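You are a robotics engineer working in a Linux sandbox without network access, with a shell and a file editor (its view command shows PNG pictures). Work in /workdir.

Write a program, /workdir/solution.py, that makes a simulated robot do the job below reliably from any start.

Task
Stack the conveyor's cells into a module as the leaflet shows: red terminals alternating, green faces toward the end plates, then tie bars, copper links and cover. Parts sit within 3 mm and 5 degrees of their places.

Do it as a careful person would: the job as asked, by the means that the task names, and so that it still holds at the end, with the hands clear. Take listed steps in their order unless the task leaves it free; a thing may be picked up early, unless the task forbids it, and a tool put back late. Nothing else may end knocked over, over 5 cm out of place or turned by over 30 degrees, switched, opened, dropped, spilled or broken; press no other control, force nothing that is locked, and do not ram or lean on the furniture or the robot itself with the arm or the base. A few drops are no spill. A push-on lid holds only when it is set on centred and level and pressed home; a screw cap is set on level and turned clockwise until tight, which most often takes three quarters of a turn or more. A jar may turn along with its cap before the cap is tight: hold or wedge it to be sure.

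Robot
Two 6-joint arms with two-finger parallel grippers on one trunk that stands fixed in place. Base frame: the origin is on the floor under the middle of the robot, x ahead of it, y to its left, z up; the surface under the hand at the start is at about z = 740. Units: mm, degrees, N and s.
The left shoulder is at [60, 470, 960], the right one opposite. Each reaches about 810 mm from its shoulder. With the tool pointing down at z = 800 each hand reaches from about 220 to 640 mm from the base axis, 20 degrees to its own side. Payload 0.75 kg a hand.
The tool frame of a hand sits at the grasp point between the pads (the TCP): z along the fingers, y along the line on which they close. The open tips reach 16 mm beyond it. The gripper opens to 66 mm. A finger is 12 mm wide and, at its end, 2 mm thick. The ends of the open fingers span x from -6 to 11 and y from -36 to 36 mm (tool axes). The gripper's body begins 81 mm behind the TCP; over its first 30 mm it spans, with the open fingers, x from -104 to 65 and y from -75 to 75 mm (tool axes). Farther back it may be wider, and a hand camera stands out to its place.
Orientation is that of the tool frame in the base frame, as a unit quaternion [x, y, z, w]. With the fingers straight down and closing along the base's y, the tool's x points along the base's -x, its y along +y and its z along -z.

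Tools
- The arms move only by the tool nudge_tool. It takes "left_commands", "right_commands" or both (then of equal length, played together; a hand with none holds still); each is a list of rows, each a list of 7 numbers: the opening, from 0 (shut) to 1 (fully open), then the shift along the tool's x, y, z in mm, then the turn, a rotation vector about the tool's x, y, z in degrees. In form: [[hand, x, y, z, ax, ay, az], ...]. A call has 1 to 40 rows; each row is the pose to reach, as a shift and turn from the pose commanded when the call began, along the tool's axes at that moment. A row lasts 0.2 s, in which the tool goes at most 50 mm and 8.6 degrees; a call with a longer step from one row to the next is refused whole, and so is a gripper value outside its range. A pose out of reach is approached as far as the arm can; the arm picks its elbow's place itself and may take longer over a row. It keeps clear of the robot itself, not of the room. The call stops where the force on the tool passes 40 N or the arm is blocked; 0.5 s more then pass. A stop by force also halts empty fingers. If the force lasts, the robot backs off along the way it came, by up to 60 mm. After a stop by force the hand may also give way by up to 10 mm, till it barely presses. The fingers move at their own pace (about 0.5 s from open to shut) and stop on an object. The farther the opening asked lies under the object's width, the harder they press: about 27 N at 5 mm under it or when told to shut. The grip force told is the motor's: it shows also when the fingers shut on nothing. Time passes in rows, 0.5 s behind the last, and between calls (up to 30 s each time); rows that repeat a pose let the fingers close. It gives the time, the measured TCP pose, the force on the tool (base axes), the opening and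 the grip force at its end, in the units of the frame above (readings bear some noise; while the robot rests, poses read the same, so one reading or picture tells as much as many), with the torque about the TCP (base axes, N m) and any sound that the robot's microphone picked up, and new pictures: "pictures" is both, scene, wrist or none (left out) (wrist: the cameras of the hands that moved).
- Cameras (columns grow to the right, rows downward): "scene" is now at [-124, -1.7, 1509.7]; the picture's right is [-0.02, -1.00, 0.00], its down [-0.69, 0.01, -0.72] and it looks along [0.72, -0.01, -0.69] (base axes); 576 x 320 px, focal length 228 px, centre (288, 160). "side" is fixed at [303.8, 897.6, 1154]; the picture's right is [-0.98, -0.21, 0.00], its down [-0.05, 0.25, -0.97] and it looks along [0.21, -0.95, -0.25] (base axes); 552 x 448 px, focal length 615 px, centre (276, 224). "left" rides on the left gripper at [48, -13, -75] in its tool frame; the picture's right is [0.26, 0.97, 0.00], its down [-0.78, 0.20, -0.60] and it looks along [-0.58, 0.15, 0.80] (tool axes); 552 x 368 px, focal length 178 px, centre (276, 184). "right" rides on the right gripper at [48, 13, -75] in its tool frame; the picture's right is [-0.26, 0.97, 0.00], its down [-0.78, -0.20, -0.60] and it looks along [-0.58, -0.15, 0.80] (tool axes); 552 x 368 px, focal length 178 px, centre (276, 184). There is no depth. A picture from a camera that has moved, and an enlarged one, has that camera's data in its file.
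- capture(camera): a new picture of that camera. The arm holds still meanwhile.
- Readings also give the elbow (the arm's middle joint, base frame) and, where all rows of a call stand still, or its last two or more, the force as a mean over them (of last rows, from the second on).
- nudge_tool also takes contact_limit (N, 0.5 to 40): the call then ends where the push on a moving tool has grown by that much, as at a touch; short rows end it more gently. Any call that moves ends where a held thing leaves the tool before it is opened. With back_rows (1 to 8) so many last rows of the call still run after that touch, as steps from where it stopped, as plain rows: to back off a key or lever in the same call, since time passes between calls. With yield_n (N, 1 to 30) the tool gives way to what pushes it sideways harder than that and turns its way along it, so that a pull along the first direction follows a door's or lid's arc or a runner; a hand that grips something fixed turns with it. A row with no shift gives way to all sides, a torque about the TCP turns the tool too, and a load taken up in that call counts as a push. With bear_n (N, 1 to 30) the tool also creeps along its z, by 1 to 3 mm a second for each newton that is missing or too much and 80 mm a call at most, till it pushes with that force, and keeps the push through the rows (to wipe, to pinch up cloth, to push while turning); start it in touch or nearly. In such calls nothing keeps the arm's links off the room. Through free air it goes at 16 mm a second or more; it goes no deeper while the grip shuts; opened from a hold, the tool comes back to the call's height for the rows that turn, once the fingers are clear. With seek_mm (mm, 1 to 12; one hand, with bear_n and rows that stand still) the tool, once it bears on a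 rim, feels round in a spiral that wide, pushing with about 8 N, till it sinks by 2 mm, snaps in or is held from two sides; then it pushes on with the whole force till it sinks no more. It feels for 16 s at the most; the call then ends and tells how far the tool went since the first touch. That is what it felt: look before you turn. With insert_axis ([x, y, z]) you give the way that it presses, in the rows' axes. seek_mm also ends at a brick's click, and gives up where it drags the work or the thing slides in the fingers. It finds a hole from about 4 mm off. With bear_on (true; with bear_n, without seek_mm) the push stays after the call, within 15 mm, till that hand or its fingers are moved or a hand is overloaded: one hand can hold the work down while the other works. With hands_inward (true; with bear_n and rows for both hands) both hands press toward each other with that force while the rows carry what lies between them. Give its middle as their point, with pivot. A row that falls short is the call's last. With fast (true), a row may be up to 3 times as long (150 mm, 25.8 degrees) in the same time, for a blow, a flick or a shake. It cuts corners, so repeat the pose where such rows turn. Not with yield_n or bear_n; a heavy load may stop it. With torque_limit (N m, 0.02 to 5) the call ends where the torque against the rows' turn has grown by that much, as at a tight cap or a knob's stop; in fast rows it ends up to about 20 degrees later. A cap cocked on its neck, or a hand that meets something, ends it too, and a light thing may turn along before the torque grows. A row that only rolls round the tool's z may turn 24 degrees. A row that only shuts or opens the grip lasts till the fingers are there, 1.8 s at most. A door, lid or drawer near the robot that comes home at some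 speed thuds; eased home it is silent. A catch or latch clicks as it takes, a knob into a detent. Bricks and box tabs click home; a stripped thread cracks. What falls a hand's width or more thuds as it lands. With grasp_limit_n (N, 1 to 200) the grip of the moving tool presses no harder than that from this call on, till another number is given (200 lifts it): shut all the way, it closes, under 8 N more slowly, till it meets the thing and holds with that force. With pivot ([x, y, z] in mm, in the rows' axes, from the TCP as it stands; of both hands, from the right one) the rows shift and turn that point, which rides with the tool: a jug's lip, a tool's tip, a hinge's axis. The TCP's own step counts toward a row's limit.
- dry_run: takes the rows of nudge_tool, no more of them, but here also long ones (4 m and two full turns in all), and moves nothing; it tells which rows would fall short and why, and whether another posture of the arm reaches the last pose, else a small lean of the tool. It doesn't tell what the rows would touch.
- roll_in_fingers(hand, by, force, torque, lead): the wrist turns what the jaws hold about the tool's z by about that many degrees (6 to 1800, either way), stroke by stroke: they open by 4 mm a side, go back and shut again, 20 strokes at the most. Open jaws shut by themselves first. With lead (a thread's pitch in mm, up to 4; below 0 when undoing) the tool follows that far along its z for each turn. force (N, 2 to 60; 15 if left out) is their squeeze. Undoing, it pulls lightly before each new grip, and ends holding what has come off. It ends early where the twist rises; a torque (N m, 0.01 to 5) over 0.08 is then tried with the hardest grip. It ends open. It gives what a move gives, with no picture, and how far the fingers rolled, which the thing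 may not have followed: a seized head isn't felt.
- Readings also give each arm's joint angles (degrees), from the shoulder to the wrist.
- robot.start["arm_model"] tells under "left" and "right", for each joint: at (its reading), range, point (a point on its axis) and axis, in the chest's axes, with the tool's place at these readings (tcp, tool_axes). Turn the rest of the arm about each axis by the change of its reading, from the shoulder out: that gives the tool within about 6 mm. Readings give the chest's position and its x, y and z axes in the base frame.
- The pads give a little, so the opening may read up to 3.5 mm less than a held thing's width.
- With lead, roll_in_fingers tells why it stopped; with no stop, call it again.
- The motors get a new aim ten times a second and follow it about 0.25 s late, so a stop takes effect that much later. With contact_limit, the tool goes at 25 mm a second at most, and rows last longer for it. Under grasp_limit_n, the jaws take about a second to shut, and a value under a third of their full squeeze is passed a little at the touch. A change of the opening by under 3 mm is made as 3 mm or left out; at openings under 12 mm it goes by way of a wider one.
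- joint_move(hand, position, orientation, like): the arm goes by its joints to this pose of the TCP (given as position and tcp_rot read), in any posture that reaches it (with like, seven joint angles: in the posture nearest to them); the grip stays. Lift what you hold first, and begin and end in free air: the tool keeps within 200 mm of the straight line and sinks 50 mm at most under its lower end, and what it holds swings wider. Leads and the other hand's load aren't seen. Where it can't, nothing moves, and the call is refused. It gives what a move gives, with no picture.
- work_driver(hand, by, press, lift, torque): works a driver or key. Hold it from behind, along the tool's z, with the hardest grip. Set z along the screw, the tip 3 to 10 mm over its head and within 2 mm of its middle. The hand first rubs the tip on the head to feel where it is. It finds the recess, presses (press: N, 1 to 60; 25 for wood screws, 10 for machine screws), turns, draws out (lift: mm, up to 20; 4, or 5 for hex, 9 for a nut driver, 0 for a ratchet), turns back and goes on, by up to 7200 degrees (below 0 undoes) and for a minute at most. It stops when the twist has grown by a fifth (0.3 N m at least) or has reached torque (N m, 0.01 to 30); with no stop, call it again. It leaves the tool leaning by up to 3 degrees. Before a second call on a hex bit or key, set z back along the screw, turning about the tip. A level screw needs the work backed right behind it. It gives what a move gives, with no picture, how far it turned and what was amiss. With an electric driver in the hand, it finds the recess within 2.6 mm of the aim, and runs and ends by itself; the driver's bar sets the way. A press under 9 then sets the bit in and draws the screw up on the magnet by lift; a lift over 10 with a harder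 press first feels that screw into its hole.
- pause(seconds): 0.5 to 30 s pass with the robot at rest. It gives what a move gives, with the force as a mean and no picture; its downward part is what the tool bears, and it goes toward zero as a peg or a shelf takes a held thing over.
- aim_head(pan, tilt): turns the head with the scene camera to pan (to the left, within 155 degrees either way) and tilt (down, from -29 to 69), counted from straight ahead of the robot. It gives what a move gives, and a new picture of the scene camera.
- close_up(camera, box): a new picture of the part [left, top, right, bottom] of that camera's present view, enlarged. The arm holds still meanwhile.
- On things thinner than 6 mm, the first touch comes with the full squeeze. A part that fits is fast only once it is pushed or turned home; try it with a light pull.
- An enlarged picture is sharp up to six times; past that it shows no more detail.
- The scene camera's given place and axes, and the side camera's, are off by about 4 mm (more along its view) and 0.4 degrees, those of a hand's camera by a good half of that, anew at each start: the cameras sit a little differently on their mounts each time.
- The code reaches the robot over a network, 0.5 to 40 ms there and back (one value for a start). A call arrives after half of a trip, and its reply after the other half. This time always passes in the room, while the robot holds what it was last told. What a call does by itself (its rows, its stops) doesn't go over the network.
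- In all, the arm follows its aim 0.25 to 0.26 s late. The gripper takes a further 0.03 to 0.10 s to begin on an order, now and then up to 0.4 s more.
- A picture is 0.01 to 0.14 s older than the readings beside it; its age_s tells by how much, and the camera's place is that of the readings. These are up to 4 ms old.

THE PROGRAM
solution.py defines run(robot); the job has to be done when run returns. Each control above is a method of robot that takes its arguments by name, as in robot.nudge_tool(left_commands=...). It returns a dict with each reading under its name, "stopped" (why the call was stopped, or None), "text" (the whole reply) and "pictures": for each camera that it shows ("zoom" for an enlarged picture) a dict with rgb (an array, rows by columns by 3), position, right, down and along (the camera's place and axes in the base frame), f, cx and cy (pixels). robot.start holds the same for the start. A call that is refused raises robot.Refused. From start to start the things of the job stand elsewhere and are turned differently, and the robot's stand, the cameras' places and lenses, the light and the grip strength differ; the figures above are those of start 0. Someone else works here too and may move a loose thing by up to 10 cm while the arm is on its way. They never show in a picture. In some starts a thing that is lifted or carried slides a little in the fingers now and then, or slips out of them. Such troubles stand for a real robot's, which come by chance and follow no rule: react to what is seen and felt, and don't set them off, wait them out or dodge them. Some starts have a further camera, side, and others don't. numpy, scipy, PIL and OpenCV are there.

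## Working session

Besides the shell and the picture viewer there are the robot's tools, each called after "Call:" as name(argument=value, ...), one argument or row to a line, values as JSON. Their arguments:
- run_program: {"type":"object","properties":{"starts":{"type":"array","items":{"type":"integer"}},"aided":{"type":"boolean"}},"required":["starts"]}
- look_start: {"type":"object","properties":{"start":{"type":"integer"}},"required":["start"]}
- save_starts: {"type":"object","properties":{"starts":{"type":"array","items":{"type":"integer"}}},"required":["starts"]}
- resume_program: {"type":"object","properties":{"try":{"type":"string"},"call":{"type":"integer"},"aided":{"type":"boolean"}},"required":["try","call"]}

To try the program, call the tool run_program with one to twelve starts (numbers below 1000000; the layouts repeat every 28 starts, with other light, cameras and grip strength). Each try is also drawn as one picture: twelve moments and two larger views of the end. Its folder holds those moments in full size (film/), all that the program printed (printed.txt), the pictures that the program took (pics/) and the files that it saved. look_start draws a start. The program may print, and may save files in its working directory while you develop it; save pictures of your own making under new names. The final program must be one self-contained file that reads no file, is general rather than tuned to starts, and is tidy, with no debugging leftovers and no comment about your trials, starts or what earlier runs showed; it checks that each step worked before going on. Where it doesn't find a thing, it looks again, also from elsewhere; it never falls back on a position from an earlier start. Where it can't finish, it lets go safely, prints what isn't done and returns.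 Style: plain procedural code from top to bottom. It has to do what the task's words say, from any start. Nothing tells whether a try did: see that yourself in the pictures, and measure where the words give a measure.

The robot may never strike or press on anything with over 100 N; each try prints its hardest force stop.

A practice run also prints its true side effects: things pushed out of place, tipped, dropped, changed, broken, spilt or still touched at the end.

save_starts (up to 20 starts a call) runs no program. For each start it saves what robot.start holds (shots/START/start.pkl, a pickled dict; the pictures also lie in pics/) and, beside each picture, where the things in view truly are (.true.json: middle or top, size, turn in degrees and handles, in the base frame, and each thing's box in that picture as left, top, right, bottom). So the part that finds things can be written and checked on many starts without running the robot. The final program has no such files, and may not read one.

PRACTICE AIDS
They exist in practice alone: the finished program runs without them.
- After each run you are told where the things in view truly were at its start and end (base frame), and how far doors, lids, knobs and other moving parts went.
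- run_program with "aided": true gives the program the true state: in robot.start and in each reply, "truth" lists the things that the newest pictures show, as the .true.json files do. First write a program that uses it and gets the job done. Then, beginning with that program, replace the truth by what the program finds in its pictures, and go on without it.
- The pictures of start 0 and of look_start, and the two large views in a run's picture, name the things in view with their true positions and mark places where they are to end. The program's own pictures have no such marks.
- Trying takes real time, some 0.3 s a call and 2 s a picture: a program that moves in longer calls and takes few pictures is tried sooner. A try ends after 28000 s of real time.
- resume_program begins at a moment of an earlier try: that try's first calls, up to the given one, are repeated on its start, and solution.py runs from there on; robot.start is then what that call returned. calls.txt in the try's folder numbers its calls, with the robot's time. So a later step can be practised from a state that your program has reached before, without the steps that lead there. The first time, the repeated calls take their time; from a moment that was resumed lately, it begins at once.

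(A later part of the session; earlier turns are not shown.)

View /workdir/tmp/m.png

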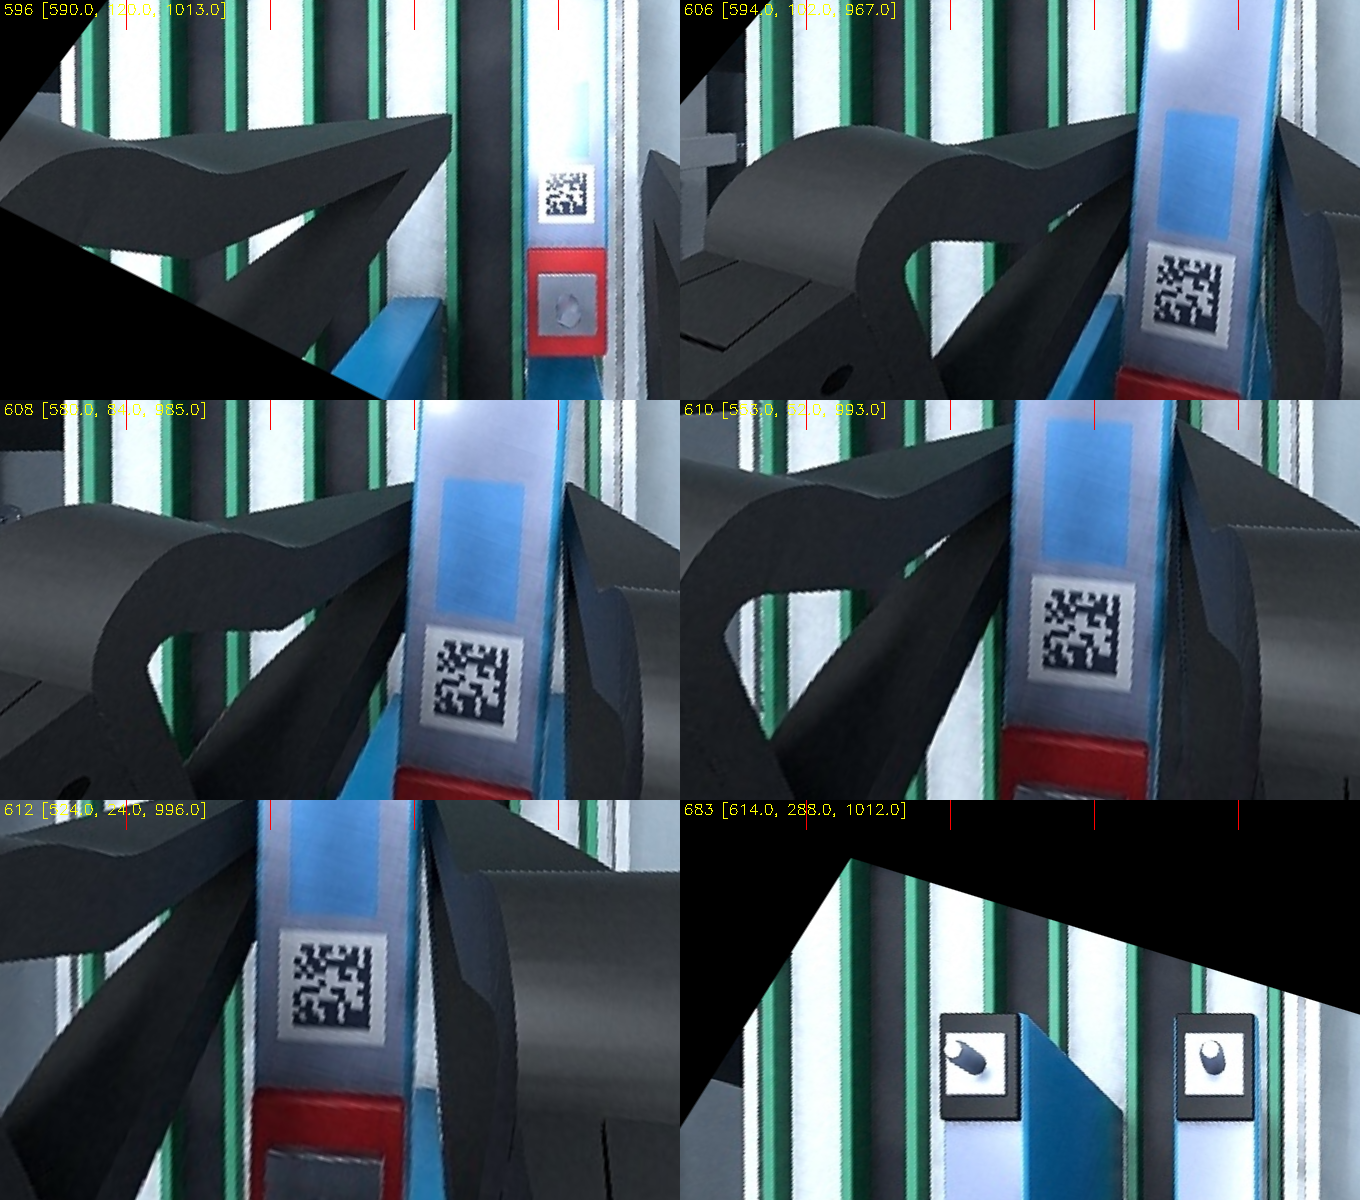

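```bash
cd /workdir && ls && wc -l vis.py models.py arm.py see.py move.py plan.py hand.py find.py job.py solution.py && cat job.py
```

```text
a.py
a1.py
a10.py
a11.py
a12.py
a12b.py
a13.py
a14.py
a15.py
a16.py
a17.py
a18.py
a19.py
a2.py
a20.py
a21.py
a22.py
a23.py
a24.py
a25.py
a26.py
a27.py
a28.py
a29.py
a3.py
a30.py
a31.py
a32.py
a33.py
a34.py
a35.py
a36.py
a37.py
a38.py
a39.py
a4.py
a40.py
a41.py
a42.py
a43.py
a44.py
a45.py
a46.py
a47.py
a48.py
a49.py
a49.sh
a5.py
a50.py
a51.py
a52.py
a6.py
a7.py
a8.py
a9.py
arm.py
ba0.py
ba1.py
bak10
bak10a
bak11
bak12
bak13
bak5
bak7
bak8
bak9
build.py
cal1.py
cal2.py
dev.py
dry.py
e1.py
e2.py
exp_a.py
exp_b.py
exp_c.py
exp_d.py
exp_e.py
exp_f.py
exp_g.py
exp_h.py
exp_i.py
fake.py
find.py
g2.py
g_base.py
g_cell.py
g_parts.py
hand.py
harness.py
job.py
kin.py
lint.py
mk
models.py
mont.py
move.py
offline.py
pics
plan.py
plot.py
runs
see.py
shots
sim.py
sim_plan.py
simall.sh
sm.sh
solution.py
start0
sub.py
t1.py
t2.py
tmp
top.py
util.py
vis.py
   244 vis.py
   114 models.py
    54 arm.py
   125 see.py
   265 move.py
   375 plan.py
   329 hand.py
   179 find.py
   230 job.py
  1975 solution.py
  3890 total
from find import *

def tilted(home, angle):
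    """A cell leaning away from its neighbour on its far edge, which leaves room for the finger between them."""
    edge = home[:3, 3] + 13.25 * Y
    return pose(edge, turn(-angle * X)) @ pose(-edge) @ home

def slots(job):
    """The module's places in the leaflet's order. A part meets its guides at the heights of the `entries`,
    is let go at one of the `seats` and comes to rest at one of the `homes`."""
    def slot(kind, place, yaw, entries, tolerance, centring, aside=0, holders=(), half=0, green=False):
        homes = [pose(place, turn(angle * Z)) for angle in ([yaw] if kind is CELL else [yaw, yaw + 180])]
        seats = [tilted(homes[0], angle) for angle in (8.5, 11, 14.5, 18, 21)] if kind is CELL else homes
        return SimpleNamespace(kind=kind, homes=job.base.pose @ homes, seats=job.base.pose @ seats, entries=entries, tolerance=tolerance, centring=centring,
                               aside=aside, green=green, holders=holders, points=apply(job.base.pose @ homes[0], [(-half, 0, 15), (half, 0, 15)]))
    plates = [slot(PLATE, (0, side * PLATE_Y, FLOOR), 0, [POSTS], (1, 0.4, 1.2, 0.6, 0.6, 0.3), (0.6, 1.5, 1.5, 1.5, 1, 1), 12 * side) for side in (-1, 1)]
    cells = [slot(CELL, (0, (k - 3.5) * PITCH, FLOOR), 0 if k % 2 else 180, [POSTS, RAILS] if k == 7 else [RAILS], (0.4, 1.5, 1.2, 1, 0.5, 0.6),
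                  (1, 0.45, 1.5, 1, 1, 0.5), 14, green=k in (0, 7)) for k in range(8)]
    bars = [slot(BAR, (x, 0, FLOOR + DECK), 90, [16], (0.4, 0.4, 1.2, 0.4, 1, 0.25), (0.6, 0.6, 1.5, 0.6, 1.5, 0.4), holders=(0, 9), half=PLATE_Y) for x in (26, -26)]
    links = [slot(LINK, (-56 if k % 2 else 56, (k - 3) * PITCH, FLOOR + 95.3), 90, [8.5], (0.5, 0.5, 1.2, 2, 2, 1.5), (0.55, 0.55, 1.5, 2, 2, 1.5),
                  holders=(k + 1, k + 2), half=PITCH / 2) for k in (6, 4, 2, 0, 5, 3, 1)]
    cover = slot(COVER, (0, 0, FLOOR + DECK - 1), 90, [13], (0.4, 0.4, 1.2, 0.4, 0.6, 0.25), (0.6, 0.6, 1.5, 0.6, 1, 0.4), holders=(0, 9), half=PLATE_Y)
    return [plates[0], *cells, plates[1], *bars, *links, cover]

def finished(job):
    """The cells and plates that are still to come, in their places."""
    return [part(slot.kind, slot.homes[0]) for slot in job.slots[len(job.stack):10]]

def next_slot(job, thing):
    return next(slot for slot in job.slots[len(job.stack):] + job.slots if slot.kind is thing.kind and slot.green == thing.green)

def obstacle(boxes, T):
    return part(SimpleNamespace(body=np.array(boxes), boxes=np.array(boxes)), T)

def at_home(thing):
    miss = difference(thing.pose, thing.home)
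    return np.hypot(*miss[:2]) < 2.7 and abs(miss[5]) < 4

def check(job, arm, thing, slot):
    """Makes sure that a part is in its place, by a second look if the first leaves doubt. One that can't be bettered stays."""
    things = [thing] + (job.stack[:-4:-1] if len(job.stack) < 10 else slot.mates)
    thing.stops.append(thing.home)
    seen = inspect(job, arm, things)
    if not (seen and at_home(thing)) and attempt(view_from, job, arm, thing.home[:3, 3], 0, 10, 0, 200):
        thing.pose = thing.home
        seen = inspect(job, arm, things)
    if not seen:
        lose(job, thing)
        raise Mishap(f'the {thing.kind.name} is not seen in its place')
    need(at_home(thing) or thing.kind is CELL or len(thing.failures) > 1 or plan(job, thing, slot, job.things).cost > 15,
         f'the {thing.kind.name} is off its place')

def carry(job, thing, leg, slot):
    """Carries out a planned leg. A part that comes to its seat joins the stack if it is then seen to be in its place."""
    arm = leg.arm
    print('PLAN', desc(job, thing, leg), thing.kind.name, thing.pose[:3, 3])  #dbg
    if lean_of(thing.pose) > 12:
        review(job, thing, VIEWS[len(thing.failures) % 3])
    make_room(job, arm)
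    if leg.grasp.index < 0:
        return stand_up(job, arm, thing, leg.grasp, leg.slip)
    take(job, arm, thing, leg.grasp)
    if np.abs(difference(arm.grip, inv(leg.grasp.hold))[3:]).max() > 4:
        leg = plan(job, thing, *leg.task)
        need(leg.cost < np.inf, f'there is no way on for the {thing.kind.name} as it lies in the fingers')
        print('ANEW', desc(job, thing, leg))  #dbg
    if not leg.last:
        return set_down(job, arm, leg.goal, leg.dragged)
    insert(job, arm, slot, leg.goal)
    check(job, arm, thing, slot)
    thing.fixed = True
    job.stack.append(thing)

def put_aside(job, arm):
    """Empties a hand: on a free spot, else where its thing was taken from, else right below."""
    if arm.held and not slipped(arm):
        leg = plan(job, arm.held, next_slot(job, arm.held), job.things, [job.base])
        if leg.cost < np.inf and not leg.dragged:
            attempt(set_down, job, arm, leg.goal)
    if arm.held and not slipped(arm):
        attempt(set_down, job, arm, arm.source)
    if arm.held:
        attempt(give_up, job, arm)

def transfer(job, thing, leg, slot=None):
    """Tries a leg; then it empties the hand and looks for what is lost."""
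    if not attempt(carry, job, thing, leg, slot):
        print('FAILED')  #dbg
        thing.failures.append((leg.arm.name, leg.grasp.index))
    put_aside(job, leg.arm)
    leg.arm.offset = pose()
    if not job.searched:
        search(job)

def intrudes(thing, rooms):
    return hidden(thing.pose[:3, 3] + 900 * Z, outline(thing), solids(rooms)).any()

def move_aside(job, thing, rooms):
    """Moves a loose thing away if it reaches into one of the rooms. Tells whether it went about that."""
    later = [job.base] + ([] if thing.kind is CELL else finished(job))
    if not intrudes(thing, rooms) or (leg := plan(job, thing, next_slot(job, thing), job.things, later, rooms)).cost == np.inf:
        return False
    transfer(job, thing, leg)
    return True

def clear_way(job, thing, slot, cost):
    """Moves one of the loose things aside that lie in a slot, or that bar an easier way of a thing to it: links or, if there is no way at all, cells.
    If they only bar a later leg of the only way, the thing makes the first. Tells whether anything was moved."""
    others = [other for other in apart_from(job.things, thing) if not other.fixed]
    if any(move_aside(job, other, [obstacle(thing.kind.body + [[-8], [8]], slot.seats[0])]) for other in others):
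        return True
    for least, kind in (12, LINK), (np.inf, CELL):
        movable = [other for other in others if other.kind is LINK or other.kind is kind]
        if cost < least or thing.kind is LINK or (easier := plan(job, thing, slot, apart_from(job.things, *movable))).cost >= cost - 2:
            continue
        rooms = [obstacle(thing.kind.body + [[-22], [22]], moved(easier.goal, share * difference(thing.pose, easier.goal))) for share in np.linspace(0, 1, 8)]
        rooms += [obstacle(boxes + [[-20], [20]], thing.pose @ easier.grasp.reach) for boxes in (HAND_BOXES, np.array([((0, -20, -70), (0, 20, 0))]))]
        barring = [(other, rooms if other.kind is CELL else rooms[:1]) for other in movable]
        if any(move_aside(job, *bar) for bar in barring):
            return True
        if cost == np.inf and not easier.last and not any(intrudes(*bar) for bar in barring):
            transfer(job, thing, easier)
            return True
    return False

def outlook(job, thing, slot):
    """The least cost of a part for a slot that follows the cells, and its first leg if that is best made before they come.
    The table before the stack stays free for the cells."""
    stack, front = finished(job)[:-1 if slot.kind is PLATE else None], obstacle([((-300, -100, 0), (100, 200, 5))], job.base.pose)
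    waiting = plan(job, thing, slot, apart_from(job.things, *loose(job, CELL)) + stack).cost
    leg = plan(job, thing, slot, job.things, stack + [front]) if waiting > 9 else None
    print('  outlook', thing.kind.name, round(waiting, 1), leg and round(leg.cost, 1))  #dbg
    return (leg.cost, leg) if leg and leg.cost < waiting - 1 else (waiting, None)

def prepare(job):
    """Brings forward the parts that the stack of cells would shut off."""
    for slot in job.slots[9], job.slots[10], job.slots[12], job.slots[-1]:
        for thing in loose(job, slot.kind):
            for _ in range(4):
                if job.lost or not (leg := outlook(job, thing, slot)[1]):
                    break
                transfer(job, thing, leg)

def choose(job, slot):
    """The loose part for a slot, and its first leg: one that is under way or near if it is easy to fetch, else the easiest.
    A cell is best not lifted over the one before it in its lane. The first end plate is the one that would lose most by waiting."""
    front, choices = job.base.pose[:2, 3] - (150, 0), []
    for thing in sorted(loose(job, slot.kind), key=lambda thing: (not thing.stops, np.linalg.norm(thing.pose[:2, 3] - front))):
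        if thing.green == slot.green and not (job.stack and choices and choices[-1][0] < 15):
            leg = plan(job, thing, slot, job.things)
            behind = any((np.abs((thing.pose - cell.pose)[:3, 3] - (0, 170, 0)) < (30, 90, 10)).all() for cell in loose(job, CELL))
            choices.append((leg.cost + 10 * behind - (0 if job.stack else min(outlook(job, thing, job.slots[9])[0], 200)), thing, leg))
    return min(choices, key=lambda choice: choice[0], default=[None] * 3)[1:]

def raise_fallen(job):
    """Stands up one of the loose parts that lean or lie on their side. Tells whether it went about that."""
    for thing in job.things:
        if not thing.fixed and abs(thing.pose[2, 1]) > 0.2 and len(thing.failures) < 6 and (leg := plan_rise(job, thing)).cost < np.inf:
            transfer(job, thing, leg)
            return True
    return False

def fill(job, slot):
    """Brings the part that is easiest to fetch to a slot, trying anew after mishaps. Tells whether it is seated."""
    slot.mates, count = [job.stack[k] for k in slot.holders], len(job.stack)
    for view in VIEWS * 2:
        if not job.searched or not any(thing.green == slot.green for thing in loose(job, slot.kind)):
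            search(job)
        if raise_fallen(job):
            continue
        thing, leg = choose(job, slot)
        if not thing or slot.kind is CELL and job.greens < 2:
            return False
        if clear_way(job, thing, slot, leg.cost):
            continue
        if leg.cost < np.inf:
            transfer(job, thing, leg, slot)
        else:
            print('NO PLAN', thing.kind.name, thing.pose[:3, 3])  #dbg
            attempt(review, job, thing, view)
        if len(job.stack) > count:
            return True
    return False

def get_ready(job):
    """Clears the view, finds the parts and measures the arms against them."""
    for arm in job.arms:
        jump(job, arm, arm.q - (0, 10, -4, 0, 0, 0))
        arm.parked = jump(job, arm, reading_for(arm, park_pose(arm)))
        attempt(park, job, arm)
    need(any(survey(job, pan, tilt) for pan, tilt in ((-14, 48), (10, 44), (-38, 44))), 'the fixture and the cells are not seen')
    cells, job.slots = loose(job, CELL), slots(job)
    job.searched = not wanting(job)
    mark(job, 'seen')  #dbg
    if LAST < 0: return  #dbg
    marks = [(cells, pose(np.mean([cell.pose[:3, 3] for cell in cells], 0))), ([job.base], job.base.pose)]
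    for arm, order in zip(job.arms, (marks, marks[::-1])):
        need(any(calibrate(job, arm, *mark) for mark in order), f'the {arm.name} camera does not show enough')

def build(job):
    """Fills the slots in their order."""
    for slot in job.slots[len(job.stack):]:
        if len(job.stack) >= LAST: return  #dbg
        mark(job, 's%d' % len(job.stack))  #dbg
        if len(job.stack) == 1:
            prepare(job)
            mark(job, 'p')  #dbg
        need(fill(job, slot), f'no {slot.kind.name} could be put in its place')

def run(robot):
    arms = [new_arm(hand, as_picture(robot.start['pictures'][hand])) for hand in SIDE]
    job = SimpleNamespace(robot=robot, arms=arms, things=[], furniture=[(pose(), np.array([ROBOT_DECK]))], stack=[], misses=[])
    mark(job, 'start')  #dbg
    note(job, robot.start)
    if not attempt(get_ready, job):
        print('Not done: nothing was stacked.')
        return
    go_on(job)  #dbg
def go_on(job):  #dbg
    if not attempt(build, job):
        print('Not done, as these parts are missing:', ', '.join(slot.kind.name for slot in job.slots[len(job.stack):]))
    for arm in job.arms:
        put_aside(job, arm)
        attempt(park, job, arm)
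LAST = 20  #dbg
def desc(job,thing,leg):  #dbg
    if leg.grasp.index<0: return 'RISE %s c%.0f h%d slip %d'%(leg.arm.name[0],leg.cost,leg.grasp.index,leg.slip)  #dbg
    qa=reading_for(leg.arm,thing.pose@leg.grasp.reach); qb=reading_for(leg.arm,leg.goal@leg.grasp.hold); w=thing.kind.weight  #dbg
    lean=np.degrees(np.arccos(-leg.grasp.hold[2,2])); ask=np.linalg.norm(rotvec((inv(leg.grasp.hold)@leg.grasp.reach)[:3,:3]))  #dbg
    return '%s c%.0f '%(leg.arm.name[0],leg.cost)+'DRAG'*leg.dragged+('D%.0f'%(overlap(CELL,leg.grasp.hold)-12) if thing.kind is CELL else '')+'L%.0f%s%s q%.0f%s>%.0f%s%s'%(lean,'x' if not leg.grasp.seats else '','a%.0f'%ask if ask>1 else '',qa[1],'H'*int(too_heavy(qa,w+.5)),qb[1],'H'*int(too_heavy(qb,w+.5)),('t%.0f/%.0f'%(np.degrees(np.arccos(leg.goal[2,2])),qb[2]) if thing.kind is CELL else '') if leg.last else '(%.0f,%.0f,%.0f)'%tuple(leg.goal[:3,3]-job.base.pose[:3,3]))  #dbg
```

```bash
cd /workdir && cat plan.py
```

```text
from move import *
CORNER, GRID, MARGINS, CLEARANCE = np.array([0, -1100]), (1000, 1900), (1, 6, 18), 23

def grasps(width, room, low, across=0, leans=45, rolls=(0,), yaws=(0,), shift=0, seats=True, price=0):
    """For each hold on a part, with the fingertips down to `low`, the ways to take it. The tool comes to `reach` in the part's frame;
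    if that is askew, the part turns in line with the pads as they shut, which gives `hold`. The first way is the straight one."""
    for flip, lean in product((0, 180), np.arange(-leans, leans + 1, 7.5)):
        R = turn(across * Z) @ turn(lean * Y) @ turn(flip * Z) @ DOWN
        touch = shift * X + Z * (low + 6.4 * abs(R[2, 0]) - 4 * R[2, 2])
        hold = pose(touch - R @ (0, 0, 12), R)
        slant = np.degrees(np.arccos(-(R @ MOUNT['left'][:3, 2])[2]))
        cost = price + (lean / 30) ** 2 + (slant / 50) ** 4 + abs(shift) / 10
        yield [SimpleNamespace(reach=pose(touch, turn((yaw + across) * Z) @ turn(roll * X) @ turn(-across * Z)) @ pose(-touch) @ hold, hold=hold, width=width,
                               gap=room + (width + 13 * np.sin(np.radians(abs(yaw)))) / np.cos(np.radians(yaw)), seats=seats,
                               yaw=abs(yaw), cost=cost + (roll / 5) ** 2 + (yaw / (5 if across else 8)) ** 2) for roll, yaw in product(rolls, yaws)]

def meets(kind, points, margin):
    return ((points[:, None] > kind.body[:, 0] - margin) & (points[:, None] < kind.body[:, 1] + margin)).all(2).any()

def overlap(kind, hold):
    """How far the fingertips reach below a part's top."""
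    return kind.body[:, 1, 2].max() - apply(hold, (0, 0, 16))[2]

def equip(kind, weight, ease, *sets, hinges=()):
    """Gives a kind its weight in N, how far the fingers open to leave it in its seat, its holds, those ways to take it
    on which neither the open fingers nor the hand meet it, and the pinches by which it is stood up again if it has toppled."""
    kind.weight, kind.ease, kind.holds, kind.grasps = weight, ease, [], []
    kind.hinges = [SimpleNamespace(**vars(ways[0]), index=~index) for index, ways in enumerate(ways for group in hinges for ways in group)]
    for straight_way, *others in (ways for group in sets for ways in group):
        if not meets(kind, apply(straight_way.hold, shell(HAND_BOXES[:3], 8)), 5):
            for way in [straight_way] + [way for way in others if not meets(kind, apply(way.reach, finger_points(way.gap)), 0.5)]:
                way.index = len(kind.holds)
                kind.grasps.append(way)
            kind.holds.append(straight_way)

ROLLS, YAWS = (0, -5, 5, -10, 10), (0, -10, 10, -20, 20, -30, 30, -40, 40, -50, 50)
equip(CELL, 7.3, 4.5, *(grasps(26.5, 18, low, leans=60, rolls=ROLLS, yaws=YAWS[:5], price=price) for low, price in ((42, 0), (50, 1), (60, 2.5), (76, 5))),
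      hinges=[grasps(5.8, 14, 96, 90, 75, shift=x) for x in (-56, 56)])
equip(PLATE, 4.7, 10, grasps(8, 20, 100, leans=60, rolls=YAWS[:5], yaws=YAWS[:9]), grasps(22, 11.5, 109, 90, 75, seats=False), hinges=[grasps(22, 11.5, 107, 90, 75)])
equip(BAR, 1, 9, grasps(16, 12, 3.5, yaws=YAWS[:5]))
equip(LINK, 0.1, 7, grasps(20, 12, 1.2, yaws=YAWS[:3]), grasps(10, 12, 2.4, 90, 30, seats=False))
equip(COVER, 1.5, 14, grasps(18.4, 20, 24.5, rolls=ROLLS, yaws=YAWS[:7]),
      *(grasps(18.4, 14, 24.5, leans=52.5, rolls=ROLLS[:1] + ROLLS[3:], yaws=YAWS, shift=shift, seats=False) for shift in (-28, 28)))

def relief(job, things):
    """Height maps of the things and the furniture, one for each of MARGINS by which they are widened."""
    blocks = [(T, box) for T, boxes in [(thing.pose, thing.kind.body) for thing in things] + job.furniture for box in boxes]
    blocks = [apply(T, list(product(*box.T))) for T, box in blocks]
    height = np.full(GRID, TABLE, np.float32)
    for corners in sorted(blocks, key=lambda corners: corners[:, 2].max()):
        cv2.fillConvexPoly(height, cv2.convexHull(np.rint(corners[:, :2] - CORNER)[:, ::-1].astype(np.int32)), corners[:, 2].max())
    return [cv2.dilate(height, np.ones((2 * margin + 1,) * 2)) for margin in MARGINS]

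def headroom(height, poses, points):
    """For each pose, how far the points in its frame stay above a height map."""
    room = np.zeros(len(poses))
    for k in range(0, len(poses), 500):
        x, y, z = (poses[k:k + 500, :3] @ np.c_[points, np.ones(len(points))].T).transpose(1, 0, 2)
        room[k:k + 500] = (z - height[np.clip(x - CORNER[0] + 0.5, 0, GRID[0] - 1).astype(int), np.clip(y - CORNER[1] + 0.5, 0, GRID[1] - 1).astype(int)]).min(1)
    return room

def backed(T, distance):
    """Tool poses drawn back, midway between straight up and along the fingers."""
    return pose(distance * unit(Z - T[..., :3, 2])) @ T

def trouble(arm, poses, gaps, ground, rise=25):
    """How awkward tool poses, and a rise from them, are for want of reach and room; infinite where they are impossible."""
    worst = np.maximum(strain(reading_for(arm, poses)), strain(reading_for(arm, lifted(poses, rise))))
    cost = np.where(worst < 0, (np.clip(worst + 14, 0, 14) / 11) ** 2, np.inf)
    for gap in set(gaps):
        fingers = finger_points(gap)
        for points, margin, needed, price in (HAND_POINTS, 1, 5, np.inf), (HAND_POINTS, 2, 15, 1), (fingers, 0, -1.5, np.inf), (fingers, 0, 0.3, 4), (fingers, 1, 0.3, 1):
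            index = np.flatnonzero((cost < np.inf) & (gaps == gap))
            room = headroom(ground[margin], poses[index], points)
            if price == np.inf:
                room = np.minimum(room, headroom(ground[margin], backed(poses[index], 35), points))
            cost[index[room < needed]] += price
    return cost

def exposure(job, points):
    """Above 0 for points near the table's front edge, over which a part that topples may fall."""
    return np.maximum(job.table[0, 0] + 90 - apply(inv(job.base.pose), points)[..., 0], 0) / 30

def spots(job, thing, ground):
    """Free places where a thing can be set down for a new grip."""
    lo, hi = job.table
    poses = np.array([job.base.pose @ pose((x, y, 0), turn(yaw * Z)) for x in np.arange(-179, hi[0], 20) for y in np.arange(lo[1], hi[1], 30)
                      for yaw in range(0, 360, 30)])
    ends = thing.kind.edges[:, :2].max(0) + 4
    foot = shell([((*-ends, 0), (*ends, 0))], 16)
    local = (inv(job.base.pose) @ poses)[:, :2] @ np.c_[foot, np.ones(len(foot))].T
    on_table, on_floor = ((local.min(2) > lo) & (local.max(2) < hi)).all(1), (np.abs(local - [[0], [15]]).max(2) < (74, 155)).all(1)
    poses = np.concatenate([poses[on_table], lifted(poses[on_floor], FLOOR)])
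    poses = poses[headroom(ground[2], poses, foot) > -1]
    if thing.kind is CELL:
        poses = np.concatenate([poses, job.lanes[headroom(ground[1], job.lanes, foot) > -30]])
    return poses[np.linalg.norm(poses[:, :2, 3] - thing.pose[:2, 3], axis=1) > 30]

def column(arm, q, low, capped):
    """Readings from q straight up, as far as they go. The shoulder angle stays over `low`; if capped, it does not grow."""
    foot, path = arm.grip if arm.held else pose(), [q]
    for T in lifted(tool(arm, q), np.arange(12, 330, 12)):
        q = posture(arm, T, low, q[1] if capped else 90)
        if np.linalg.norm((tool(arm, q) @ foot - T @ foot)[:3, 3]) > 12 + len(path):
            break
        path.append(q)

def crossing(arm, a, b, timing):
    """A way between two readings on which the tool turns about the vertical, in the part of the way given by `timing`;
    failing that, the plain one by the joints."""
    shares = np.linspace(0, 1, int(np.abs(b - a).max() / 2) + 8)
    plain, shares = a + np.outer(shares, b - a), np.interp(shares, timing, (0, 1))
    T = chain(arm.name, plain)
    change = T[-1, :3, :3] @ T[0, :3, :3].T
    yaw = np.degrees(np.arctan2(change[1, 0] - change[0, 1], change[0, 0] + change[1, 1]))
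    for yaw in (yaw, yaw - np.copysign(360, yaw)):
        R = turn(np.outer(shares, yaw * Z)) @ turn(np.outer(shares, rotvec(turn(-yaw * Z) @ change))) @ T[0, :3, :3]
        path = joints(arm.name, pose(T[:, :3, 3] + 200 * (R - T[:, :3, :3])[:, :, 2], R))
        if np.abs(np.diff(path, axis=0)).max() < 20 and np.abs(path).max() < 171:
            return np.clip(path, LOWEST - 3, HIGHEST + 3)
    return plain

def tucks(arm, q):
    """Ways to swing the tool round the wrist till the shoulder can raise the arm again."""
    T = chain(arm.name, q)
    wrist = apply(T, (0, 0, -200))
    for side in (-1, 1):
        path = joints(arm.name, pose(wrist, turn(np.outer(np.arange(0, 150, 3), side * Z))) @ pose(-wrist) @ T)
        path = path[:np.argmin(too_heavy(path, load(arm) + 1)) + 1]
        if len(path) > 1 and strain(path).max() < 2 and np.abs(np.diff(path, axis=0)).max() < 20:
            yield path

def bulk(arm):
    """Points on the hand and on what it holds."""
    return np.vstack([HAND_POINTS, finger_points(arm.gap)[::2]] + ([apply(arm.grip, shell(arm.held.kind.body, 20))] if arm.held else []))

def corners(arm, poses):
    """Where two opposite corners of the held thing, or of the fingers, lie in plan at tool poses."""
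    ends = apply(arm.grip, arm.held.kind.body[0]) if arm.held else np.outer((-30, 30), Y)
    return poses[..., :2, :] @ np.c_[ends, (1, 1)].T

def apart(a, b):
    return np.linalg.norm(a - b, axis=-2).max(-1)

def clearance(arm, poses, ground, every=1):
    """The headroom of the hand and its load along paths of poses. At their ends, where they are slow, the first of two height maps counts."""
    places, points = corners(arm, poses), bulk(arm)[::every]
    slow = np.minimum(apart(places, places[..., :1, :, :]), apart(places, places[..., -1:, :, :])) < 14
    room = np.zeros(slow.shape)
    room[slow], room[~slow] = headroom(ground[0], poses[slow], points), headroom(ground[1], poses[~slow], points)
    return room

def uphill(paths, weight):
    """By how many degrees paths of readings would have the shoulder rise where it is too weak for that."""
    heavy = too_heavy(paths, weight)
    return (np.maximum(-np.diff(paths[..., 1]), 0) * (heavy[..., :-1] | heavy[..., 1:])).sum(-1)

def bent(job, arm, path, ground, weight):
    """A level path bent sideways and turned on the way, so that it leads round what stands high and keeps off the table's edge.
    The bends are found by sampling."""
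    shares, draws = np.linspace(0, 1, 40), np.random.default_rng(3).normal(size=(12, 120, 4, 3))
    T = tool(arm, np.transpose([np.interp(shares, np.linspace(0, 1, len(path)), angles) for angles in path.T]))
    blend = np.transpose([np.interp(shares, (0, 0.1, 0.35, 0.65, 0.9, 1), knot) for knot in np.eye(6)[1:-1]])
    feet, best = (T @ arm.grip)[:, :3, 3], np.array([np.full((4, 3), size) for size in (-45, 0, 45)])
    for draw in draws:
        bends = np.concatenate([best, best.mean(0) + (best.std(0) + 3) * draw])
        steps = blend @ bends
        poses = pose(feet + steps * (1, 1, 0), turn((steps[..., 2:] * Z).reshape(-1, 3)).reshape(*steps.shape, 3)) @ pose(-feet) @ T
        paths, places = reading_for(arm, poses.reshape(-1, 4, 4)).reshape(len(bends), -1, 6), corners(arm, poses)
        faults = np.maximum(strain(paths) - max(strain(path).max(), -2), 0).sum(1) + np.maximum(np.abs(np.diff(paths, axis=1)) - 12, 0).sum((1, 2))
        costs = np.clip(CLEARANCE - clearance(arm, poses, ground, 4), 0, 30).sum(1) + 10 * faults + 30 * uphill(paths, weight)
        costs += (apart(places[:, 1:], places[:, :-1]) ** 2).sum(1) / 100 + (exposure(job, (poses @ arm.grip)[..., :3, 3]) ** 2).sum(1) / 2
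        best = bends[np.argsort(costs)[:12]]
    return paths[costs.argmin()]

def route(job, arm, start, end, ground, weight, timing=(0, 1), bend=False):
    """The lowest way up, level over two height maps and down between two readings: the room that it leaves, and its legs."""
    heavy = too_heavy(np.array([start, end]), weight)
    low, tuck = start[1] if heavy[0] else -90, heavy[0] and end[1] < start[1] - 1
    columns = [column(arm, start, low, heavy.any()), column(arm, end, -90, heavy[1]) if tuck else column(arm, end, low, heavy.any())]
    heights, best = [np.maximum.accumulate(tool(arm, path)[:, 2, 3]) for path in columns], (-np.inf, None)
    for level in np.arange(min(h[0] for h in heights), max(h[-1] for h in heights) + 20, 20):
        up, down = (path[:np.searchsorted(h, level - 1) + 1] for path, h in zip(columns, heights))
        for aside in tucks(arm, up[-1]) if tuck else [up[-1:]]:
            overs = [crossing(arm, aside[-1], down[-1], timing)]
            if bend and clearance(arm, tool(arm, overs[0][[0, -1]]), ground).min() > CLEARANCE - 2:
                overs.append(bent(job, arm, overs[0], ground, weight))
            for over in overs:
                room = clearance(arm, tool(arm, np.vstack([aside, over])), ground).min()
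                if room > best[0] + 1 and best[0] < CLEARANCE - 2 and uphill(over, weight) < 1 and np.abs(np.diff(over, axis=0)).max() < 20 and strain(over).max() < 4:
                    best = room, [up, aside, over, down[::-1]]
        if best[0] > CLEARANCE - 2:
            break
    return best

def route_cost(job, arm, start, end, ground, weight):
    """What a route costs for its want of room and, with a part that can topple, for its length and for how high it has to start."""
    room, legs = route(job, arm, start, end, ground, weight)
    if room < 8:
        return np.inf
    return max(CLEARANCE - 4 - room, 0) + bool(arm.held.kind.hinges) * (len(legs[2]) / 60 + max((tool(arm, legs[2][0]) @ arm.grip)[2, 3] - BELT - 70, 0) / 40)

def stretch(A, B):
    """How far the ends of a cell-sized part go between poses."""
    turned = np.arccos(np.clip((A[..., :3, 0] * B[..., :3, 0]).sum(-1), -1, 1))
    return np.linalg.norm((A - B)[..., :2, 3], axis=-1) + 75 * turned

def dipped(arm, legs, ground):
    """A route let down to the height maps on either side of its highest point, so that what slips has not far to fall:
    the room that it leaves, and its legs."""
    flat, ends = np.vstack(legs), np.cumsum([len(leg) for leg in legs])
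    poses, over = tool(arm, flat), slice(ends[0], ends[2])
    levels, places = poses[:, 2, 3], corners(arm, poses)
    run = np.r_[0, np.cumsum(apart(places[1:], places[:-1]))]
    needed = np.r_[levels[0], np.zeros(len(flat) - 2), levels[-1]]
    needed[over] = levels[over] - clearance(arm, poses[over], ground) + CLEARANCE
    hump = np.minimum(np.maximum.accumulate(needed), np.maximum.accumulate(needed[::-1])[::-1])
    hump = (hump - np.maximum(np.abs(run - run[:, None]) - 10, 0)).max(1)
    crest = np.where(np.arange(len(flat)) <= needed.argmax(), needed.argmax(), -1)
    poses = pose(np.outer(np.minimum(hump - levels, 0), Z)) @ poses
    path = through(arm, flat[0], poses[1:], np.where(too_heavy(flat, load(arm) + 1), flat[:, 1], 90)[crest[1:]])
    sound = np.abs(np.diff(path, axis=0)).max() < 20 and np.abs(path[-1] - flat[-1]).max() < 2
    return clearance(arm, tool(arm, path[over]), ground).min() if sound else -np.inf, np.split(path, ends[:-1])

def hazard(job, arm, room, legs):
    """How risky a laden route is, by its want of room and by how far the load would fall, the more so near the table's edge."""
    feet = (tool(arm, np.vstack([paced(arm, leg, 100) for leg in legs])) @ arm.grip)[:, :3, 3]
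    return np.sum((feet[:, 2] - TABLE) * (1 + exposure(job, feet))) / 100 + 5 * max(CLEARANCE - 4 - room, 0)

def slide(arm, start, goal):
    """Readings on which the held thing is drawn to a goal just over what it stands on. Where the shoulder is too weak for that,
    the thing touches down and so relieves it."""
    A = tool(arm, start)
    step = difference(lifted(goal, 10) @ inv(arm.grip), A)
    return np.array([posture(arm, moved(A, share * step), -90, 90) for share in np.linspace(0, 1, int(np.linalg.norm(step[:3]) / 12) + 3)])

def free_slide(arm, path, level, height):
    """Whether the held thing stays upright on a path, and would meet nothing there that is higher than a lane's rails."""
    poses = tool(arm, path[2:])
    feet = poses @ arm.grip
    return feet[:, 2, 2].min() > 0.997 and headroom(height, pose(np.outer(level + 9 - feet[:, 2, 3], Z)) @ poses, bulk(arm)).min() > 0

def rate(arm, places, holds, gaps, ground, weight, rise=25):
    """For each place and hold: the trouble, the shoulder's angle, and the least angle at which a way from there may end."""
    poses = (places[:, None] @ np.array([hold.hold for hold in holds])).reshape(-1, 4, 4)
    q = reading_for(arm, lifted(poses, 10))
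    least = np.where(too_heavy(q, weight), q[:, 1] + 2, -99)
    return np.reshape([trouble(arm, poses, np.tile(gaps, len(places)), ground, rise), q[:, 1], least], (3, len(places), -1))

def cheapest(targets, least):
    """For each hold and each of its least angles, the lowest cost among the rated targets with so large an angle."""
    costs = []
    for (cost, angle, _), bounds in zip(targets.transpose(2, 0, 1), least.T):
        order = np.argsort(-angle)
        costs.append(np.minimum.accumulate(np.r_[np.inf, cost[order]])[np.searchsorted(-angle[order], -bounds)])
    return np.transpose(costs)

def rising(kind, T):
    """The poses through which a part that leans or lies is tipped back onto its foot."""
    angle = np.degrees(np.arctan2(*T[2, 1:3]))
    foot = T @ inv(tipped(kind, pose(), angle))
    return np.array([tipped(kind, foot, part) for part in np.linspace(angle, 0, 10)])

def swing(stages, hold, slip):
    """The tool's poses for the stages of a rising thing, which meanwhile turns between the pads by `slip` degrees."""
    touch = apply(hold, (0, 0, 12))
    return stages @ pose(touch, turn(np.outer(np.linspace(0, slip, len(stages)), X))) @ pose(-touch) @ hold

def plan_rise(job, thing):
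    """The easiest way to stand a toppled thing up again, as a leg of a plan."""
    stages, best, ground = rising(thing.kind, thing.pose), SimpleNamespace(cost=np.inf), relief(job, apart_from(job.things, thing))
    crowded = headroom(ground[0], stages[-1:], shell(thing.kind.body, 12))[0] < -30
    for arm, way, slip in product(job.arms, thing.kind.hinges, range(-60, 61, 15)):
        poses = swing(stages, way.hold, slip)
        q = reading_for(arm, poses)
        if strain(q).max() < 0 and np.abs(np.diff(q, axis=0)).max() < 40 and poses[-1, 2, 2] < -0.25:
            cost = 8 + 20 * crowded + trouble(arm, lifted(poses, 3), np.full(len(poses), way.gap), ground).max() + (slip / 30) ** 2 + poses[0, 2, 2] * 2 + 2
            cost += 10 * (too_heavy(q[1:], thing.kind.weight / 2) & (np.diff(q[:, 1]) < 0)).mean() + 3 * thing.failures.count((arm.name, way.index))
            if cost < best.cost:
                best = SimpleNamespace(cost=cost, arm=arm, grasp=way, goal=stages[-1], last=False, slip=slip)
    return best

def plan(job, thing, slot, things, later=(), shunned=()):
    """The cheapest way of a thing among the things to a slot, by up to three stops where it is gripped anew.
    With things that come `later`, it makes a stop before they come, which keeps out of what is `shunned`.
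    Gives the first leg: the whole cost, the arm, the grasp, where the thing goes, and whether that is its seat."""
    ground = relief(job, apart_from(things, thing))
    coming = relief(job, apart_from(things, thing) + later) if later else ground
    ways, holds, weight, source, starts = thing.kind.grasps, thing.kind.holds, thing.kind.weight + 0.5, thing.pose, []
    for arm in job.arms:
        if arm.held is thing:
            holds = holds + [SimpleNamespace(**{**vars(arm.grasp), 'hold': inv(arm.grip), 'index': len(holds)})]
            source, starts = arm.source, [(arm, holds[-1], 0, arm.q, holds[-1].hold)]
            break
        reaches = thing.pose @ np.array([way.reach for way in ways])
        costs = trouble(arm, reaches, np.array([way.gap for way in ways]), ground)
        costs += 6 * (headroom(ground[0], reaches @ np.linalg.inv([way.hold for way in ways]), shell(thing.kind.body, 25)) < -35)
        costs += [4 + way.cost + 2 * thing.failures.count((arm.name, way.index)) for way in ways]
        starts += [(arm, way, cost, q, way.hold) for way, cost, q in zip(ways, costs, reading_for(arm, reaches)) if cost < np.inf]

    def first_leg(places, targets, last):
        along, across, up = np.abs(apply(inv(source), places[:, :3, 3])).T
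        drags = np.where((along < 260) & (across < (6 if source[2, 3] > BELT - 5 else 120)) & (up < 3) & (not last), 3 + across / 30, np.inf)
        legs, best = [], SimpleNamespace(cost=np.inf)
        for arm, way, cost, q, hold in starts:
            total, angle, _ = targets[arm is job.arms[1]][:, :, way.index]
            extras, total = [0], total + stretch(places, thing.pose) / (40 if arm.held is thing else 300) * (not last)
            if too_heavy(q, weight):
                in_line = places[:, :3, 0] @ (source @ way.reach @ inv(hold))[:3, 0] > 0.9
                extras = q[1] / 30 + 14 * (angle < q[1] + 2), np.where(in_line, drags, np.inf)
            for dragged, costs in enumerate(cost + total + extra for extra in extras):
                legs += [(costs[k], arm, way, q, hold, places[k], dragged) for k in np.argsort(costs)[:max(12, 200 // len(starts)):4] if costs[k] < np.inf]
        for cost, arm, way, q, hold, place, dragged in sorted(legs, key=lambda leg: leg[0])[:80]:
            if cost > best.cost - 0.5:
                break
            laden = SimpleNamespace(**{**vars(arm), 'held': thing, 'grip': inv(hold), 'gap': way.width})
            if not dragged:
                cost += route_cost(job, laden, q, reading_for(arm, lifted(place, 25) @ hold), ground[1:], weight)
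            if cost < best.cost and (not dragged or free_slide(laden, slide(laden, q, place), place[2, 3], ground[1])):
                best = SimpleNamespace(cost=cost, arm=arm, grasp=way, goal=place, last=last, dragged=dragged, task=(slot, things, later, shunned))
        return best
    prices, gaps, eased = np.transpose([(hold.cost, hold.gap, hold.width + thing.kind.ease) for hold in holds])
    seating = [rate(arm, slot.seats, holds, eased, coming, weight, max(25, *slot.entries)) for arm in job.arms]
    for rated in seating:
        rated[0] = 1.5 * rated[0] + np.where([hold.seats for hold in holds], prices, np.inf) + np.arange(len(slot.seats))[:, None] * 0.3 * (thing.kind is CELL)
    best = SimpleNamespace(cost=np.inf) if later else first_leg(slot.seats, seating, True)
    if best.cost > 9 and starts and len(stops := spots(job, thing, coming)):
        there, targets = [rate(arm, stops, holds, gaps, coming, weight) for arm in job.arms], seating
        detours = (stretch(stops[:, None], slot.homes).min(1) - stretch(thing.pose, slot.homes).min()) / 300 + exposure(job, stops[:, :3, 3]) ** 2
        detours += sum(1.5 + 6 * (stretch(stops, former) < 60) for former in thing.stops)
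        for _ in range(3):
            rest = np.min([(rated[0] + 4 + prices + cheapest(aims, rated[2])).min(1) for rated, aims in zip(there, targets)], 0)
            onward = [np.stack([rated[0] + (rest + detours)[:, None], *rated[1:]]) for rated in there]
            targets = [np.concatenate(both, 1) for both in zip(seating, onward)]
        free = headroom(relief(job, list(shunned))[0], stops, thing.kind.edges[::10, :3]) > -60
        best = min(best, first_leg(stops[free], [rated[:, free] for rated in onward], False), key=lambda leg: leg.cost)
    return best

def way_to(job, arm, T, high=90):
    """The route of the hand and what it holds up, over everything and down to T: the room that it leaves, and its legs."""
    low = arm.q[1] if too_heavy(arm.q, load(arm)) and reading_for(arm, T)[1] > arm.q[1] - 4 else -90
    end, maps = posture(arm, T, low, max(low, high)), relief(job, apart_from(job.things, arm.held))
    tall = bool(arm.held and arm.held.kind.hinges)
    for ground in maps[1:], maps[1:2] * 2:
        ways = [route(job, arm, arm.q, end, ground, load(arm), timing, tall) for timing in ((0, 1), (0, 0.45), (0.45, 1))[:1 + 2 * tall]]
        if max(room for room, _ in ways) > 0:
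            break
    ways = [way for way in ways if way[0] > -5]
    need(ways, 'there is no free way for the hand')
    if tall:
        ways += [dipped(arm, legs, ground) for _, legs in ways]
        print('  routes', [(round(r), round(hazard(job, arm, r, l))) if r > -99 else None for r, l in ways])  #dbg
        ways.sort(key=lambda way: hazard(job, arm, *way))
    room, legs = ways[0]; print('  travel', arm.name, round(room, 0), np.array([legs[0][0], legs[2][0], legs[2][-1], legs[3][-1]])[:, [1, 2, 4]].round().tolist(), 'TUCK' * (len(legs[1]) > 1))  #dbg
    return ways[0]

def travel(job, arm, T):
    if arm.adrift and not arm.held:
        glide(job, arm, lifted(tool(arm), 40))
        jump(job, arm, arm.q)
    follow(job, arm, way_to(job, arm, T)[1], 200)

def park_pose(arm):
    return pose((200, -740 * SIDE[arm.name], 1080), DOWN)

def park(job, arm):
    if not arm.parked:
        arm.offset = pose()
        travel(job, arm, park_pose(arm))
        arm.parked = True

def make_room(job, arm):
    """Gets the other arm out of the way."""
    park(job, *apart_from(job.arms, arm))
```

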